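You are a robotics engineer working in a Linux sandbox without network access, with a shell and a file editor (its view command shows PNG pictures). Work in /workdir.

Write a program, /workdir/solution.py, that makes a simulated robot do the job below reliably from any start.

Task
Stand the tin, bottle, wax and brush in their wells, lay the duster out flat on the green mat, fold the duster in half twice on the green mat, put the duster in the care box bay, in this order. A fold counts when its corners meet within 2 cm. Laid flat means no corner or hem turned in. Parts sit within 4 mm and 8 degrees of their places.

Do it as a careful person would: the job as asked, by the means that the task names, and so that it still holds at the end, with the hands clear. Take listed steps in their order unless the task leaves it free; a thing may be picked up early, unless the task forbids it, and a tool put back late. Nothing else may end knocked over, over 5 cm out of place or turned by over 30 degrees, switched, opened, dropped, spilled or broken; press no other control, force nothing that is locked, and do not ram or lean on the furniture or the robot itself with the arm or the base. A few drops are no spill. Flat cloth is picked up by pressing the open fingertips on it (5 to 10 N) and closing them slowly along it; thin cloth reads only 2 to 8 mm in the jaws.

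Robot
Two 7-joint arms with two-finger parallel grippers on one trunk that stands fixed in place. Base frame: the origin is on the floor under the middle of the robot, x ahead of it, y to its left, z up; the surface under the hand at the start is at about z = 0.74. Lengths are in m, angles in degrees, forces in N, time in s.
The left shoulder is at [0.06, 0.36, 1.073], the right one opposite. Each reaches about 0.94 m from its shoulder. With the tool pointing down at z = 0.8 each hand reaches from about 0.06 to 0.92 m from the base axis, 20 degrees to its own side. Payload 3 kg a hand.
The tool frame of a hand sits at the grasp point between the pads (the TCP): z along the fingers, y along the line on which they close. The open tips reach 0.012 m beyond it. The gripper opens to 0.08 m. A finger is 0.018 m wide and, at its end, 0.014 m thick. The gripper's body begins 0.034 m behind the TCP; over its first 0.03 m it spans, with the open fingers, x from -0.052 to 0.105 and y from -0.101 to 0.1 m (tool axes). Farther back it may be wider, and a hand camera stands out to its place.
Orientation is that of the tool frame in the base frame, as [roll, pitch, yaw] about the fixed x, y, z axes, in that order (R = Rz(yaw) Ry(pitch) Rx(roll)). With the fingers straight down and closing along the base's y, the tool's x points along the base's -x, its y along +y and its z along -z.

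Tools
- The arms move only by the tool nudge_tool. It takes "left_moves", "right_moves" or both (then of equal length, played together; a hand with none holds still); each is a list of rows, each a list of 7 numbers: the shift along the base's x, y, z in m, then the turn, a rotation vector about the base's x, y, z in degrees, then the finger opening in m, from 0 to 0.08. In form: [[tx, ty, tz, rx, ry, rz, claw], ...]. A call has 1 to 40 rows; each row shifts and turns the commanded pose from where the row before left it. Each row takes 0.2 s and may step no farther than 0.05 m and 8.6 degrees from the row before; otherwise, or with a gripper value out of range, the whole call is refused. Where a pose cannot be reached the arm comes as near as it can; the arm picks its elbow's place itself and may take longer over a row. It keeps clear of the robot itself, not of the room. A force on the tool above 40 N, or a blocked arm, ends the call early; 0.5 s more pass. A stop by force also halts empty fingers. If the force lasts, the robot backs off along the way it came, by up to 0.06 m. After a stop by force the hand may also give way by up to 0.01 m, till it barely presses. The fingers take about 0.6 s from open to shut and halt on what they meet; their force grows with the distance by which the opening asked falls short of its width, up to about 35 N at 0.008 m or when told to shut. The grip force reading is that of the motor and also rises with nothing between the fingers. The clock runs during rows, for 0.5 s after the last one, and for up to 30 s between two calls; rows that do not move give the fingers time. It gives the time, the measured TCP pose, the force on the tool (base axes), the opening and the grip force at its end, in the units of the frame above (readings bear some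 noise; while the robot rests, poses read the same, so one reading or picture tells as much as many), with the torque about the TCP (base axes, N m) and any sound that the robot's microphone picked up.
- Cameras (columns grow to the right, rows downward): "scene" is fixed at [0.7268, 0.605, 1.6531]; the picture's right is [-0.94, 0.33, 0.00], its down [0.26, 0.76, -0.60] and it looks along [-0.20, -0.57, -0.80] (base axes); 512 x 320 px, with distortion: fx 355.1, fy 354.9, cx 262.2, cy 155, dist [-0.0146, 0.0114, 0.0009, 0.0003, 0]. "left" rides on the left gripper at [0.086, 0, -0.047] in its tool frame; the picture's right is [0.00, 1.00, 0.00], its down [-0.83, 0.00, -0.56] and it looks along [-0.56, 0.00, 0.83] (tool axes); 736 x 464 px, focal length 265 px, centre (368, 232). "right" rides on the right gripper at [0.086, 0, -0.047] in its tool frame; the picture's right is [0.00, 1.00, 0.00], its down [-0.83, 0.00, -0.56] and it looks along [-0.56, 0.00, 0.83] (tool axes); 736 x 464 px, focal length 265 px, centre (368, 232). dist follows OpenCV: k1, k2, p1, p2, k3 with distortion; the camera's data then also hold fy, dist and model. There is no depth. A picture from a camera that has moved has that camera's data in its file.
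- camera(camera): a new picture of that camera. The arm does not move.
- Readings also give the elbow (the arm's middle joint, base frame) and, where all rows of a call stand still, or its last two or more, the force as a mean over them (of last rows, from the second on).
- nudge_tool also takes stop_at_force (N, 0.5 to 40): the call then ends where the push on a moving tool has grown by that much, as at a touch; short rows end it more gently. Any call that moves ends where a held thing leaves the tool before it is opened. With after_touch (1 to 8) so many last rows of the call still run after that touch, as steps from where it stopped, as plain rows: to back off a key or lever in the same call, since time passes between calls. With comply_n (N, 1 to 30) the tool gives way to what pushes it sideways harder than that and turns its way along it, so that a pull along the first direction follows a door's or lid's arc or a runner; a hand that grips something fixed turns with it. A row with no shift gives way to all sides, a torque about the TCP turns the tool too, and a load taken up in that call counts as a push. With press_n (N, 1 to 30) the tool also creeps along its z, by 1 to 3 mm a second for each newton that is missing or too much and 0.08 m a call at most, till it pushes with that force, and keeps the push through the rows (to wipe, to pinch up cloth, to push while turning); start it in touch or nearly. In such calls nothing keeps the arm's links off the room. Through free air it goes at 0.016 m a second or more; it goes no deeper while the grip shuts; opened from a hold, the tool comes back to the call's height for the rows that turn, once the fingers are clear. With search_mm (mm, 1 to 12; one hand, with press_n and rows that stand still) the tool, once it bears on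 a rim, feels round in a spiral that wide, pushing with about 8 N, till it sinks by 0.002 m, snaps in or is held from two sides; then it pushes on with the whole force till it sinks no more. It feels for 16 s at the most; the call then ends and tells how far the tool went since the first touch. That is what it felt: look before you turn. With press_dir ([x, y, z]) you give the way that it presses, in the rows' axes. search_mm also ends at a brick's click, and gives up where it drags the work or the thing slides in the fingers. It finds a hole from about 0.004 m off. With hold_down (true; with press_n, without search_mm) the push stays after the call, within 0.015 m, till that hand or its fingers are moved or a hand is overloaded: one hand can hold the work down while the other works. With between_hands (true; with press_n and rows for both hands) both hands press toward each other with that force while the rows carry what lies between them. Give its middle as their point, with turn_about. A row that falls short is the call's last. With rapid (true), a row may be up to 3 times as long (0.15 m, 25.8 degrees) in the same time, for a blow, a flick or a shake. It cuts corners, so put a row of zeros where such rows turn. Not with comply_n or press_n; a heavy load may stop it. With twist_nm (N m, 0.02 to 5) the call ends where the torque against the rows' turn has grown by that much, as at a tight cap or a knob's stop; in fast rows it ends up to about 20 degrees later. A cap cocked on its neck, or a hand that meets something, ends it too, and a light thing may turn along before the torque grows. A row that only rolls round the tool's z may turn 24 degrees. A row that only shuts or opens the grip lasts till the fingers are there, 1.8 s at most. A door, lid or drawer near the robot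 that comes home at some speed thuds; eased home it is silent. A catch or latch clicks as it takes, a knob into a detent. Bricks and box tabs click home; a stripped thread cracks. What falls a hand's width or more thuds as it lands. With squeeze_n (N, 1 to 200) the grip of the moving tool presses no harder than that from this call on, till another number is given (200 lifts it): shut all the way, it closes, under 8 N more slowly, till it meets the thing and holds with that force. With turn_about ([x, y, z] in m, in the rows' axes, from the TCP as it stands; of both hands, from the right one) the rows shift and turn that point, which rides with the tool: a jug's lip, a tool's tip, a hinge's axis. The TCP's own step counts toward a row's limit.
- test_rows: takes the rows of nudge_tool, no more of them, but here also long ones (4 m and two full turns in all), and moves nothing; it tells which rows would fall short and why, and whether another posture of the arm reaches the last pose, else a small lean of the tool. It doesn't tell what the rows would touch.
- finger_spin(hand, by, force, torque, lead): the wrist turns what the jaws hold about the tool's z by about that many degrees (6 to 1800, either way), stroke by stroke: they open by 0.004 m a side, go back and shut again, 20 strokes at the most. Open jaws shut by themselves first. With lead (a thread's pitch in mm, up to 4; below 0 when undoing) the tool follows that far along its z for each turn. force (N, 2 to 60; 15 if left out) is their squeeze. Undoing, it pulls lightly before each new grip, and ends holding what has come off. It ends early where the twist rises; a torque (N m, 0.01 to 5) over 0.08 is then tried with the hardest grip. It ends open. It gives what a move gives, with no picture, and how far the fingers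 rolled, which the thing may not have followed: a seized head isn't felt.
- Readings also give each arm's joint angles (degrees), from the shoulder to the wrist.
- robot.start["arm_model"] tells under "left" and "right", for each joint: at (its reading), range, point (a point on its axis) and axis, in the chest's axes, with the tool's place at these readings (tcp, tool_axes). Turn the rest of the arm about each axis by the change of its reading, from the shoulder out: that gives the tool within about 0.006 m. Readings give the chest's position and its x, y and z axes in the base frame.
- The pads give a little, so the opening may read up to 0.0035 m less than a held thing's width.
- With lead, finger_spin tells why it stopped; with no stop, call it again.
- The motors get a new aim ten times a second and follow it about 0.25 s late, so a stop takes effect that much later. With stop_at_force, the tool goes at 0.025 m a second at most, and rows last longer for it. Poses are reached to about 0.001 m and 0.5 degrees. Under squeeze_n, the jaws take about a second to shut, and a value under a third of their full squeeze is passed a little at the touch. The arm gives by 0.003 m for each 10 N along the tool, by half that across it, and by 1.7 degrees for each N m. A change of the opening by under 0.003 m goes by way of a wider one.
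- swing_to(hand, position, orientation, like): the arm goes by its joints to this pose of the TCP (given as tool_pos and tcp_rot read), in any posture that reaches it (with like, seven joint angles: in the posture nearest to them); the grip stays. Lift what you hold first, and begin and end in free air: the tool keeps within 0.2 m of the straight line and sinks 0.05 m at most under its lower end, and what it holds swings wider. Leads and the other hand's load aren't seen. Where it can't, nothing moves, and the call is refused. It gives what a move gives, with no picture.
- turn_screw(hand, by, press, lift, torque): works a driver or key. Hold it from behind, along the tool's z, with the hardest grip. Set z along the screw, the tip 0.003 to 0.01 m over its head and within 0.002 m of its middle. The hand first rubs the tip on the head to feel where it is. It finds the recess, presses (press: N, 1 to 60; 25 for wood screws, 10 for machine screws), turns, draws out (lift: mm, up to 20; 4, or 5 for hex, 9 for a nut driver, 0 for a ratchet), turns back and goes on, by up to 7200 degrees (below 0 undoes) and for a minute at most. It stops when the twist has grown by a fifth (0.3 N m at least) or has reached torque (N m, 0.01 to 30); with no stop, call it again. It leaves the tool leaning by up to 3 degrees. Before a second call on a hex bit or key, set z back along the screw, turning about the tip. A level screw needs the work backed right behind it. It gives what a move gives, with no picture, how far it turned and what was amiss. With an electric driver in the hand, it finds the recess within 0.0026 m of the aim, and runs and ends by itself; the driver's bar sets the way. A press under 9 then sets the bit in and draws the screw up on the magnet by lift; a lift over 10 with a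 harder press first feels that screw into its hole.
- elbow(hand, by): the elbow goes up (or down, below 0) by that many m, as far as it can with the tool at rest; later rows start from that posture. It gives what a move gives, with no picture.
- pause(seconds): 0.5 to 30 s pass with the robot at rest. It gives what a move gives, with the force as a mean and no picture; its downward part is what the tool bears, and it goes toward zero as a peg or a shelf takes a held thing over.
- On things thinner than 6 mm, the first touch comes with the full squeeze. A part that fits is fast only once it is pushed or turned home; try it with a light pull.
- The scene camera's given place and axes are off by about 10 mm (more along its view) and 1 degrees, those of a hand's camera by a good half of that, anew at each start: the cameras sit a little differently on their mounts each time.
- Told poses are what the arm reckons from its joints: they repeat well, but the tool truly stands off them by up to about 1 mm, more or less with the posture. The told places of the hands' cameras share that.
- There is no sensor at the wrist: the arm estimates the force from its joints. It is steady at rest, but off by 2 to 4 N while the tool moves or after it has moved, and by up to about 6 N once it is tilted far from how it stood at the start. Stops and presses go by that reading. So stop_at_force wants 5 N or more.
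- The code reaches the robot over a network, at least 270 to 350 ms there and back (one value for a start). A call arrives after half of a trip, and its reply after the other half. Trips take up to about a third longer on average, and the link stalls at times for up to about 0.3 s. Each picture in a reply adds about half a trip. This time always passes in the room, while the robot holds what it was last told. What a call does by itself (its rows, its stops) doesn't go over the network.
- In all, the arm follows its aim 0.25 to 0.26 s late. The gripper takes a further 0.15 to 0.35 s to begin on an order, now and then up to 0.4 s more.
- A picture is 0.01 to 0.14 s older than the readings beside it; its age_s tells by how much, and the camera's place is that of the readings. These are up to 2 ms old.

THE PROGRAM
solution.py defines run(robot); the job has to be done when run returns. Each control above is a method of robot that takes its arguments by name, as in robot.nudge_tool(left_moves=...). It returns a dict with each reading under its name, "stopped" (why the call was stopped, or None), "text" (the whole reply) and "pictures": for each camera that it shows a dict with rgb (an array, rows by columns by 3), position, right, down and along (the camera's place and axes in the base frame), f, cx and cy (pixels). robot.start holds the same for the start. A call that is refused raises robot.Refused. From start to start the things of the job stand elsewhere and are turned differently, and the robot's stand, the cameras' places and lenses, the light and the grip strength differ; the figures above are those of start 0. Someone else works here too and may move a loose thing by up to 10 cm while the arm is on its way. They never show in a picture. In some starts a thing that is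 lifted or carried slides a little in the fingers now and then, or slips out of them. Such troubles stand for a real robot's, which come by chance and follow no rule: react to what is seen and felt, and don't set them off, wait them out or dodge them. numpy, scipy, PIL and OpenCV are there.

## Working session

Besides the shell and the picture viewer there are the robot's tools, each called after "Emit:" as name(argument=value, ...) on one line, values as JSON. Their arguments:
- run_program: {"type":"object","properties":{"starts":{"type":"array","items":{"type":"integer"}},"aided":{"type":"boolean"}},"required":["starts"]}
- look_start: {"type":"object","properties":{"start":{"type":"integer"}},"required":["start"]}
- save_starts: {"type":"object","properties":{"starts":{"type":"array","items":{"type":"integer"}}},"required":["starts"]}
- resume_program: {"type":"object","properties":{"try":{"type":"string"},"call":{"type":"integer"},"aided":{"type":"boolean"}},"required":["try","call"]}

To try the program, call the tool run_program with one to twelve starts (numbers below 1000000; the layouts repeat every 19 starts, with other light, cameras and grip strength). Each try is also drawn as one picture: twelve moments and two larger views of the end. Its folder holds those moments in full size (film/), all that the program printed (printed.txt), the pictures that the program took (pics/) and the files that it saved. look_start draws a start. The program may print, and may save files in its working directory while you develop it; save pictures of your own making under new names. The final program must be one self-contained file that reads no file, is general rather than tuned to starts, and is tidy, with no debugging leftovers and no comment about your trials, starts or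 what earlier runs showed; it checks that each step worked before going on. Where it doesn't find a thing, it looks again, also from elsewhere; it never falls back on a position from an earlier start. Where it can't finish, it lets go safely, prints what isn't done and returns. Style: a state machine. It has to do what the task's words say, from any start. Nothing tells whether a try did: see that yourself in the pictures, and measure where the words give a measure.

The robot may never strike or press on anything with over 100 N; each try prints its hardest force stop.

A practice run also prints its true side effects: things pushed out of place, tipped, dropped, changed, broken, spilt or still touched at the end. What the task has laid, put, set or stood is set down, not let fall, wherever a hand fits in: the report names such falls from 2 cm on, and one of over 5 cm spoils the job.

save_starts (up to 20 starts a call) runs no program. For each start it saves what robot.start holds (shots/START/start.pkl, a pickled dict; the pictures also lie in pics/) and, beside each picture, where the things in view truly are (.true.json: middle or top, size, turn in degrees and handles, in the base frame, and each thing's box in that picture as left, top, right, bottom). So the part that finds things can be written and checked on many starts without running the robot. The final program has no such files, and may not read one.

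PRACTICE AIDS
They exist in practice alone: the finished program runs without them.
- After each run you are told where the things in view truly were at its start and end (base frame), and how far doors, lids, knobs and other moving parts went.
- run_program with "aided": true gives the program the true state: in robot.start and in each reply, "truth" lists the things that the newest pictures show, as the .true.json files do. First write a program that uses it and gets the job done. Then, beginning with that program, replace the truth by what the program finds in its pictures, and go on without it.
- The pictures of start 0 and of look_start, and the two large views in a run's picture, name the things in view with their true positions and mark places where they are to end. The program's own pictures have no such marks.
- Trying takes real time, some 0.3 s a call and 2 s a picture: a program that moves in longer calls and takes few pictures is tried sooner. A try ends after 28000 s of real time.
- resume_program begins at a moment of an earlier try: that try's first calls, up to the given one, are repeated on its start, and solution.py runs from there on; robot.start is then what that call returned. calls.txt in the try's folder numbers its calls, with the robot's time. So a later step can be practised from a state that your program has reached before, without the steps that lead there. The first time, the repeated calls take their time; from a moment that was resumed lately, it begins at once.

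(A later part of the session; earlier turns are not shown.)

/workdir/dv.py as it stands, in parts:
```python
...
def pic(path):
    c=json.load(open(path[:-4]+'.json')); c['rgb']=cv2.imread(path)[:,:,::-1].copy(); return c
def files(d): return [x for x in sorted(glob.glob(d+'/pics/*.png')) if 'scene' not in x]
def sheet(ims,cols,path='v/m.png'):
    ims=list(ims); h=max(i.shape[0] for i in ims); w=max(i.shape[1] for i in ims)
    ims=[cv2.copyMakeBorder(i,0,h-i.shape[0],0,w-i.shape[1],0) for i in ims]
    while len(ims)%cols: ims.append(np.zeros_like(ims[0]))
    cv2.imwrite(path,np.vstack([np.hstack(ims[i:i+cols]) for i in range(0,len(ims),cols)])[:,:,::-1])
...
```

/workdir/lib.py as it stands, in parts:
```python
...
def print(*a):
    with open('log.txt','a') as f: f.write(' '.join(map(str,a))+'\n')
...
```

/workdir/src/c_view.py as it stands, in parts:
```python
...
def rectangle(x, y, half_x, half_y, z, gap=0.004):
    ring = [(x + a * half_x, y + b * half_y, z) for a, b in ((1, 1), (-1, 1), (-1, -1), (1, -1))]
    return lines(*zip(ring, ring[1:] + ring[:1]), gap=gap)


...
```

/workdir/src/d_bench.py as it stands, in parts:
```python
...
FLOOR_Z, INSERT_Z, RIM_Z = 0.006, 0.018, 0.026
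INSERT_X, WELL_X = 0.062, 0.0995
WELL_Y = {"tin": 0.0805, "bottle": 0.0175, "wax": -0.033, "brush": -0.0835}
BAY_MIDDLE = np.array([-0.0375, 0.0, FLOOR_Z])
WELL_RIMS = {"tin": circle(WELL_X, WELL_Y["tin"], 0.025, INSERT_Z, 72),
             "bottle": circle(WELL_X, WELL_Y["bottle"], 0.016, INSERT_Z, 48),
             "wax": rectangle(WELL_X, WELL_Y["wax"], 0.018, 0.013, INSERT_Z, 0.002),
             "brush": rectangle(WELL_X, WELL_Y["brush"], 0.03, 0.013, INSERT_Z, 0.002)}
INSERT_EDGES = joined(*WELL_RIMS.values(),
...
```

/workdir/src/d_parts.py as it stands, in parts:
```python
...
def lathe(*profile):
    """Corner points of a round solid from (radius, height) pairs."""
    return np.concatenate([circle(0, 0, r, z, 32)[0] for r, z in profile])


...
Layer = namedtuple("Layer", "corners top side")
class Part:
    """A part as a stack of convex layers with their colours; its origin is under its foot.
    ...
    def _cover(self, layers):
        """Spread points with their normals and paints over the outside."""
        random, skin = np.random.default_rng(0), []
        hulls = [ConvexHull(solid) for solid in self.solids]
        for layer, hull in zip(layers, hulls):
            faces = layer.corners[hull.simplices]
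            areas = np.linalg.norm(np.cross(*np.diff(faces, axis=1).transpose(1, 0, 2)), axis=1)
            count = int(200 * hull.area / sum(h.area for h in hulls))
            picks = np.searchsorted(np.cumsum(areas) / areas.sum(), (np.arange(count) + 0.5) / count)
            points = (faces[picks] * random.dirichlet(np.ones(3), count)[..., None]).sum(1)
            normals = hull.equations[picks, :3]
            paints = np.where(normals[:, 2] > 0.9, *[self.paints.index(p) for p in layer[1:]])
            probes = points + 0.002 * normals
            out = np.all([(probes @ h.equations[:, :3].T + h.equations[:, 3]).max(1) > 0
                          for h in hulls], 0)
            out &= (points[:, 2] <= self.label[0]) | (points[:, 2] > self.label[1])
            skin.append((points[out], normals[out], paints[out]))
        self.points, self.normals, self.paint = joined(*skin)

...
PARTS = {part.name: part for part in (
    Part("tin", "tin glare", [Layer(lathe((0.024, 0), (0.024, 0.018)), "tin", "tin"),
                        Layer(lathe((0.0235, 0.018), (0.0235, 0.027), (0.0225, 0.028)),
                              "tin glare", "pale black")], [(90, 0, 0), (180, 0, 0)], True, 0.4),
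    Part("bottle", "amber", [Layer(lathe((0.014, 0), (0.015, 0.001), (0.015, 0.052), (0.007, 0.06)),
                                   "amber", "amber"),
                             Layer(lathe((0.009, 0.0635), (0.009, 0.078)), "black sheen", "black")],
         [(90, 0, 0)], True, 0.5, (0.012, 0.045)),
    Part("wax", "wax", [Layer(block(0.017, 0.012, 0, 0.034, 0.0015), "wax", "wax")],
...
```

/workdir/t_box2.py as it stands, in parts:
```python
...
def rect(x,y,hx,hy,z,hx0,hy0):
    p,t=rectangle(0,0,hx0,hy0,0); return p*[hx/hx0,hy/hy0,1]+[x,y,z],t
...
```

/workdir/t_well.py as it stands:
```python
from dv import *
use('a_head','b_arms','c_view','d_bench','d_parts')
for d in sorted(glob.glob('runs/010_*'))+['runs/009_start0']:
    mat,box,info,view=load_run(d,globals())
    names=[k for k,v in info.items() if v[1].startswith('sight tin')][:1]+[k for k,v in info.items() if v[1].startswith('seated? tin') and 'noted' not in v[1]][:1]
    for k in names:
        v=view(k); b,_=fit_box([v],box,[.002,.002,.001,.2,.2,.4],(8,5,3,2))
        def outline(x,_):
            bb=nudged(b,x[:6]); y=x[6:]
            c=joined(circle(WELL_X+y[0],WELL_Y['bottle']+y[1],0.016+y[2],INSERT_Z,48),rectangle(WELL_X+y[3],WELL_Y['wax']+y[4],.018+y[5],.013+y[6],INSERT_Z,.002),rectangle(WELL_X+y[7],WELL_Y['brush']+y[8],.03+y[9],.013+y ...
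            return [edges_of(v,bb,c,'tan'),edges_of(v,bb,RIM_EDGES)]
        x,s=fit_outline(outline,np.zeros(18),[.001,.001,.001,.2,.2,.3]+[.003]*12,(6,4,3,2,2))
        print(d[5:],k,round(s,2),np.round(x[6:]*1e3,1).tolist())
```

View /workdir/v/m.png

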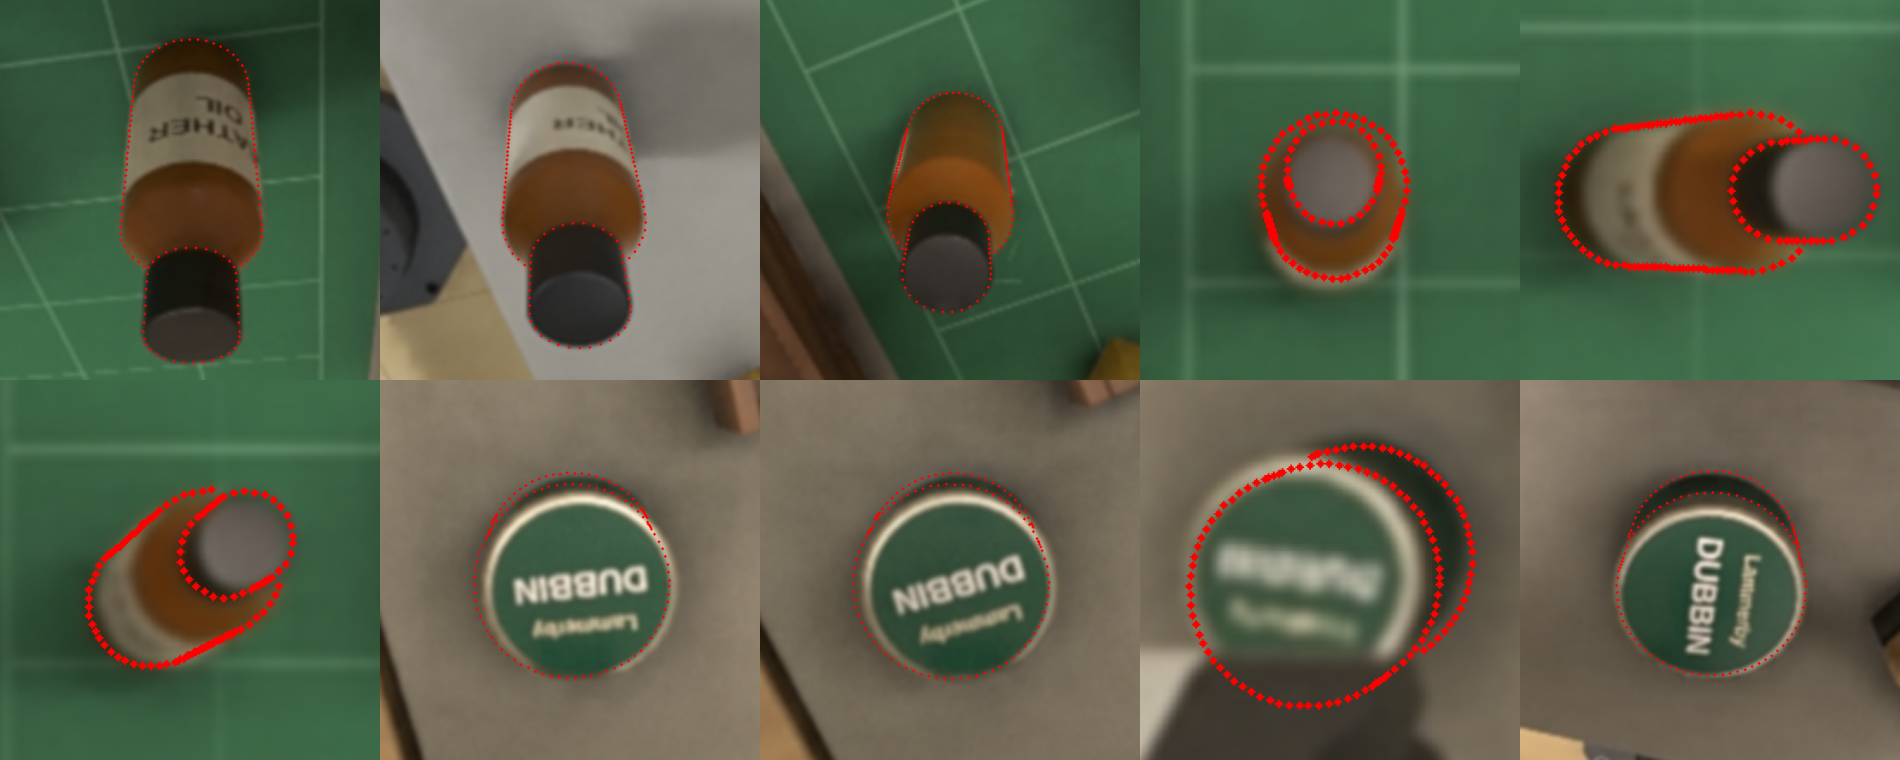

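```bash
cd /workdir && python3 - <<'EOF'
p='/workdir/src/d_parts.py'; s=open(p).read()
old=s[s.index('    Part("tin"'):s.index('    Part("bottle"')]
s=s.replace(old,'''    Part("tin", "tin glare",
         [Layer(lathe((0.024, 0), (0.024, 0.018)), "tin", "tin"),
          Layer(lathe((0.0237, 0.018), (0.0237, 0.0265), (0.0225, 0.0278)), "pale", "pale black"),
          Layer(lathe((0.0212, 0.0278), (0.0212, 0.028)), "tin glare", "tin glare")],
         [(90, 0, 0), (180, 0, 0)], True, 0.4),
''')
open(p,'w').write(s)
p='/workdir/t_well.py'; s=open(p).read()
s=s.replace("rectangle(WELL_X+y[3],WELL_Y['wax']+y[4],.018+y[5],.013+y[6],INSERT_Z,.002)","rect(WELL_X+y[3],WELL_Y['wax']+y[4],.018,.013,y[5],y[6])").replace("rectangle(WELL_X+y[7],WELL_Y['brush']+y[8],.03+y[9],.013+y[10],INSERT_Z,.002)","rect(WELL_X+y[7],WELL_Y['brush']+y[8],.03,.013,y[9],y[10])")
s=s.replace("for d in sorted","def rect(x,y,a,b,da,db):\n    p,t=rectangle(0,0,a,b,INSERT_Z,.002); return p*[1+da/a,1+db/b,1]+[x,y,0],t\nfor d in sorted",1)
s=s.replace("names=[k for k,v in info.items() if v[1].startswith('sight tin')][:1]+","names=[k for k,v in info.items() if v[1].startswith('sight tin')][:1]+[k for k,v in info.items() if v[1].startswith('sight bottle')][:1]+")
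open(p,'w').write(s)
EOF
python3 t_well.py; python3 t_one.py | grep tin; python3 t_det.py
```

```text
010_start0 026_left.png 0.69 [-0.4, -0.3, -0.4, 0.0, 0.0, 0.0, 0.0, 0.0, 0.0, 0.0, 0.0, 0.3]
010_start0 049_left.png 0.9 [0.7, -0.5, 0.3, 0.7, -1.1, 0.3, 0.3, 0.7, -1.8, 0.3, 0.3, 0.9]
010_start0 034_left.png 1.0 [0.7, -0.3, 0.1, 0.6, -0.8, 0.2, -0.2, 0.0, 0.0, 0.0, 0.0, 1.1]
010_start10 034_left.png 0.94 [0.9, 0.1, 0.1, 0.9, -0.1, 0.2, 0.2, 0.9, -0.1, 0.1, 0.2, 1.4]
010_start10 058_left.png 0.89 [0.1, -0.3, 0.8, 0.9, -1.1, 0.2, 0.3, 0.9, -1.7, 0.3, 0.3, 0.9]
010_start10 043_left.png 0.97 [1.2, 0.3, 0.1, 1.2, 0.0, 0.1, 0.2, 1.2, -0.1, 0.0, 0.2, 1.5]
010_start14 025_left.png 0.93 [0.8, -0.5, 0.3, 0.8, -0.9, 0.3, 0.3, 0.7, -1.4, 0.3, 0.2, 1.0]
010_start14 061_left.png 0.91 [0.6, -0.3, 0.4, 0.7, -0.9, 0.4, 0.4, 0.6, -1.6, 0.5, 0.4, 0.8]
010_start14 034_left.png 1.0 [0.8, -0.6, 0.2, 0.7, -1.1, 0.3, 0.3, 0.7, -1.6, 0.3, 0.3, 1.0]
010_start2 028_left.png 0.98 [0.5, 0.1, 0.4, 0.5, -0.7, 0.5, 0.4, 0.6, -1.4, 0.5, 0.5, 0.8]
010_start2 051_left.png 0.89 [0.6, -0.4, 0.3, 0.6, -1.0, 0.4, 0.4, 0.7, -1.7, 0.5, 0.4, 0.9]
010_start2 036_left.png 0.94 [0.4, -0.0, 0.3, 0.3, -0.6, 0.4, 0.4, 0.3, -1.2, 0.4, 0.4, 0.7]
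009_start0 029_left.png 0.94 [0.6, -0.1, 0.4, 0.6, -0.2, 0.6, -0.2, 0.0, 0.0, 0.0, 0.0, 0.8]
009_start0 052_left.png 0.69 [0.4, 0.2, 0.3, 0.9, -0.2, -0.2, 0.2, 0.3, -0.6, 0.3, 0.0, 0.7]
009_start0 037_left.png 1.0 [0.6, -0.1, 0.3, 0.5, -0.2, 0.5, -0.2, 0.0, 0.0, 0.0, 0.0, 0.9]
tin 0.27 [0.75 0.35] [-2.2 -0.8] search 0.21 [-2.9 -3.7] -1.0
tin 0.26 [0.76 0.34] [-2.6 -0.5] search 0.29 [-1.1  2.1] -1.0
tin 0.3 [0.82 0.37] [-4.  -0.5] search 0.42 [-4.2 -0.7] 1.0
tin 0.28 [0.8  0.36] [-1.4  1.2] search 0.3 [0.9 1.8] -1.0
  tin 0.25 [342.0,-259.8,10.0,'LYING'] / 0.10 [-25.4,-2.9,10.0,'LYING']  bottle 0.58 [0.5,1.1,0.0] / 0.63 [0.1,0.4,-0.1]  wax 0.71 [0.5,0.7,-0.0,-2.0] / 0.86 [0.6,0.0,-0.1,-0.3]  brush 0.69 [0.3,0.2,0.0,-0.3] / 0.78 [1.3,-0.1,0.0,-0.4] t 6.0
  tin 0.25 [332.8,-381.9,10.0,'LYING'] / 0.33 [-1.7,0.3,0.0]  bottle 0.52 [-2.8,0.7,-0.0] / 0.61 [-1.6,0.7,0.0]  wax 0.66 [-1.9,0.1,-0.2,1.0] / 0.80 [-1.7,0.6,-0.1,-0.1]  brush 0.64 [-2.0,0.6,-0.1,1.7] / 0.75 [-1.1,0.7,0.0,-0.1] t 6.2
  tin 0.39 [-1.8,1.7,-0.0] / 0.35 [-1.3,3.5,-0.0,'LYING']  bottle 0.56 [-0.8,5.4,-0.1] / 0.66 [-2.7,2.6,0.1]  wax 0.48 [-0.2,2.0,0.0,-2.7] / 0.88 [-1.1,0.5,0.0,0.3]  brush 0.54 [-1.3,1.2,-0.3,0.9] / 0.81 [-2.4,1.2,-0.1,0.3] t 7.0
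  tin 0.51 [0.8,0.6,0.0] / 0.10 [-21.4,18.2,10.0,'LYING']  bottle 0.54 [1.5,0.3,-0.0] / 0.62 [1.4,0.1,-0.1]  wax 0.53 [-0.0,0.1,-0.1,-0.8] / 0.84 [0.1,-0.3,-0.1,1.6]  brush 0.52 [0.3,0.3,-0.1,-0.4] / 0.68 [0.8,0.6,-0.0,-0.3] t 5.4
  tin 0.41 [-0.4,1.0,0.2] / 0.31 [-1.7,2.7,-0.0,'LYING']  bottle 0.58 [0.1,1.3,-0.0] / 0.63 [1.2,0.4,0.0]  wax 0.74 [-0.2,0.7,-0.1,0.6] / 0.80 [-0.2,-0.0,-0.1,-0.1]  brush 0.65 [-0.3,0.3,-0.1,-0.6] / 0.74 [0.3,0.9,0.1,-0.8] t 4.4
  tin 0.42 [-1.8,-1.6,0.1] / 0.44 [-1.0,-0.4,0.0]  bottle 0.58 [-2.4,-1.8,0.0] / 0.52 [-0.4,0.0,-0.1]  wax 0.35 [-0.2,-1.0,-0.1,0.4] / 0.77 [-0.3,-0.7,-0.1,1.5]  brush 0.73 [-0.0,-1.1,-0.1,0.7] / 0.79 [0.3,-0.7,-0.1,0.4] t 4.5
  tin 0.40 [1.0,0.4,0.4] / 0.38 [-1.9,0.9,-0.0,'LYING']  bottle 0.58 [2.1,0.4,0.0] / 0.59 [1.5,-0.3,-0.1]  wax 0.68 [-0.7,0.8,-0.0,-1.0] / 0.89 [1.5,-0.9,-0.1,0.1]  brush 0.68 [0.1,0.5,0.3,-0.9] / 0.72 [0.3,2.1,-0.1,-0.6] t 5.0
  tin 0.40 [-3.0,1.4,-0.1] / 0.27 [-1.5,4.1,-0.0,'LYING']  bottle 0.62 [-2.5,2.9,-0.1] / 0.57 [-0.5,0.8,0.0]  wax 0.70 [-2.1,1.0,-0.1,1.2] / 0.76 [-1.9,-0.1,-0.0,-0.7]  brush 0.66 [-3.6,1.9,-0.1,-0.4] / 0.72 [-1.0,0.6,0.1,-0.8] t 6.1
  tin 0.38 [-0.3,-0.2,0.2] / 0.33 [-4.3,-2.3,0.0,'LYING']  bottle 0.58 [-0.2,-0.9,-0.0] / 0.56 [0.3,0.4,-0.1]  wax 0.62 [0.1,-1.1,-0.0,-3.0] / 0.73 [-0.1,-1.8,-0.1,0.3]  brush 0.70 [0.0,0.3,0.2,1.2] / 0.83 [0.1,0.1,-0.1,0.0] t 6.1
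  tin 0.45 [-0.3,0.6,-0.1] / 0.36 [-3.5,1.1,0.0,'LYING']  bottle 0.53 [-2.4,0.3,0.0] / 0.62 [-1.6,-1.5,0.0]  wax 0.70 [-1.8,-0.2,-0.1,2.6] / 0.81 [-0.4,0.1,0.0,-0.6]  brush 0.61 [-1.7,-1.2,-0.1,-0.4] t 4.3
  tin 0.37 [0.5,-1.4,-0.0] / 0.39 [-3.7,0.2,-0.0,'LYING']  bottle 0.58 [0.6,-1.6,-0.2] / 0.61 [0.0,0.3,-0.1]  wax 0.48 [0.9,-1.0,-0.1,-0.5] / 0.72 [1.2,-0.4,-0.0,-1.5]  brush 0.44 [1.9,-0.5,-0.1,0.7] / 0.66 [1.9,-1.7,-0.1,1.0] t 6.4
  tin 0.41 [-1.3,-0.3,0.1] / 0.42 [-1.1,-0.8,0.0]  bottle 0.48 [-0.7,-0.2,-0.0] / 0.52 [-0.7,-0.5,0.0]  wax 0.66 [-0.5,-0.4,-0.1,1.9] / 0.85 [-0.4,-0.5,-0.1,0.7]  brush 0.68 [-0.6,-0.3,0.0,-0.6] / 0.76 [-0.6,-0.5,0.0,-0.4] t 5.1
```

```bash
cd /workdir && python3 - <<'EOF'
p='/workdir/src/d_parts.py'; s=open(p).read()
s=s.replace('''            probes = points + 0.002 * normals
            out = np.all([(probes @ h.equations[:, :3].T + h.equations[:, 3]).max(1) > 0
                          for h in hulls], 0)
''','''            out = np.all([((points + gap * normals) @ h.equations[:, :3].T + h.equations[:, 3]).max(1) > 0
                          for h in hulls for gap in (0.0001, 0.004)], 0)
''')
open(p,'w').write(s)
p='/workdir/src/d_bench.py'; s=open(p).read()
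s=s.replace("INSERT_X, WELL_X = 0.062, 0.0995","INSERT_X, WELL_X = 0.063, 0.1002")
s=s.replace('{"tin": 0.0805, "bottle": 0.0175, "wax": -0.033, "brush": -0.0835}','{"tin": 0.0805, "bottle": 0.017, "wax": -0.034, "brush": -0.0851}')
s=s.replace('0.025, INSERT_Z, 72','0.0253, INSERT_Z, 72').replace('0.016, INSERT_Z, 48','0.0163, INSERT_Z, 48').replace('0.018, 0.013, INSERT_Z','0.0183, 0.0133, INSERT_Z').replace('0.03, 0.013, INSERT_Z','0.0303, 0.0133, INSERT_Z')
open(p,'w').write(s)
EOF
rm runs/*/cal.pkl; python3 t_one.py | grep tin; python3 t_det.py | cut -c1-130
```

```text
tin 0.45 [0.75 0.6 ] [-2.3 -1.1] search 0.63 [-2.3 -1.1] 1.0
tin 0.44 [0.79 0.56] [-2.7 -0.8] search 0.61 [-2.7 -0.8] 1.0
tin 0.42 [0.81 0.52] [-4.4 -0.4] search 0.6 [-4.7 -0.6] 1.0
tin 0.48 [0.81 0.6 ] [-1.9  1.1] search 0.55 [-1.9  1.1] 1.0
  tin 0.47 [-0.3,0.5,0.2] / 0.46 [0.3,1.0,-0.1]  bottle 0.62 [0.7,1.5,0.1] / 0.72 [0.2,0.5,-0.1]  wax 0.74 [0.7,0.9,0.1,-1.7] / 0.
  tin 0.41 [-2.6,-0.3,0.1] / 0.58 [-1.6,0.5,0.0]  bottle 0.58 [-2.9,0.7,-0.1] / 0.70 [-1.6,0.9,0.0]  wax 0.67 [-2.0,0.2,-0.2,0.4] 
  tin 0.62 [-1.5,1.8,0.1] / 0.63 [-2.6,1.8,0.1]  bottle 0.62 [-0.8,5.4,-0.1] / 0.71 [-2.5,2.0,0.1]  wax 0.48 [-0.3,1.8,-0.0,-2.0] 
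  tin 0.70 [0.7,1.0,0.1] / 0.54 [0.5,-0.1,-0.1]  bottle 0.61 [1.3,0.3,0.0] / 0.71 [1.7,-0.1,-0.1]  wax 0.54 [0.2,0.1,0.1,-0.5] / 0
  tin 0.65 [-0.4,1.5,0.3] / 0.62 [-0.3,0.1,0.0]  bottle 0.62 [0.2,1.4,0.0] / 0.69 [1.0,0.6,0.0]  wax 0.75 [-0.2,0.8,-0.0,0.4] / 0.
  tin 0.66 [-1.6,-1.2,0.1] / 0.65 [-1.3,-0.7,-0.1]  bottle 0.64 [-2.5,-1.3,0.0] / 0.58 [-1.2,-0.5,-0.0]  wax 0.36 [-0.2,-1.3,0.1,0
  tin 0.63 [0.9,0.8,0.5] / 0.70 [0.8,-0.6,0.0]  bottle 0.63 [2.0,0.6,0.0] / 0.66 [1.3,-0.2,-0.1]  wax 0.68 [-0.7,0.8,0.0,-1.5] / 0
  tin 0.65 [-3.0,1.3,-0.0] / 0.67 [-1.7,0.6,0.1]  bottle 0.68 [-2.7,2.8,-0.1] / 0.61 [-0.3,0.7,0.0]  wax 0.69 [-2.1,0.9,-0.1,1.0] 
  tin 0.49 [0.0,-0.5,0.0] / 0.68 [0.6,0.1,-0.0]  bottle 0.50 [0.3,-0.9,-0.0] / 0.57 [0.5,0.7,-0.1]  wax 0.59 [0.1,-1.2,-0.0,-1.9] 
  tin 0.66 [-2.3,1.2,0.2] / 0.63 [-0.9,0.2,0.1]  bottle 0.64 [-2.8,0.2,-0.1] / 0.72 [-1.6,-0.5,0.1]  wax 0.71 [-2.3,-0.4,-0.2,1.9]
  tin 0.63 [0.3,-1.7,0.1] / 0.71 [0.5,-0.7,-0.1]  bottle 0.62 [0.6,-1.5,-0.0] / 0.75 [1.1,-0.7,-0.1]  wax 0.50 [1.0,-1.1,0.1,0.2] 
  tin 0.70 [-1.3,-0.3,0.2] / 0.58 [-1.1,-0.8,0.0]  bottle 0.53 [-0.8,-0.3,-0.0] / 0.60 [-0.8,-0.5,0.0]  wax 0.65 [-0.6,-0.5,-0.1,2
```

```bash
cd /workdir && sed -i 's/\[(90, 0, 0)\], True, 0.5, (0.012, 0.045))/[(90, 0, 0)], True, 0.45, (0.012, 0.045))/' src/d_parts.py && cat > t_v.py <<'EOF'
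from dv import *
ims=[]
for d in sorted(glob.glob('runs/007_*')):
    fs=[f for f in files(d) if 'right' in f and abs(pic(f)['position'][2]-1.07)<0.03 and pic(f)['along'][2]<-0.9 and '000_' not in f]
    print(d,[os.path.basename(f) for f in fs])
    ims+=[pic(f)['rgb'][20:440,130:610] for f in fs[-2:]]
sheet(ims,4)
EOF
python3 t_v.py
```

```text
runs/007_start1 []
runs/007_start12 ['043_right.png']
runs/007_start13 ['044_right.png', '063_right.png']
runs/007_start18 ['043_right.png', '063_right.png']
runs/007_start4 ['043_right.png']
runs/007_start6 ['070_right.png']
```

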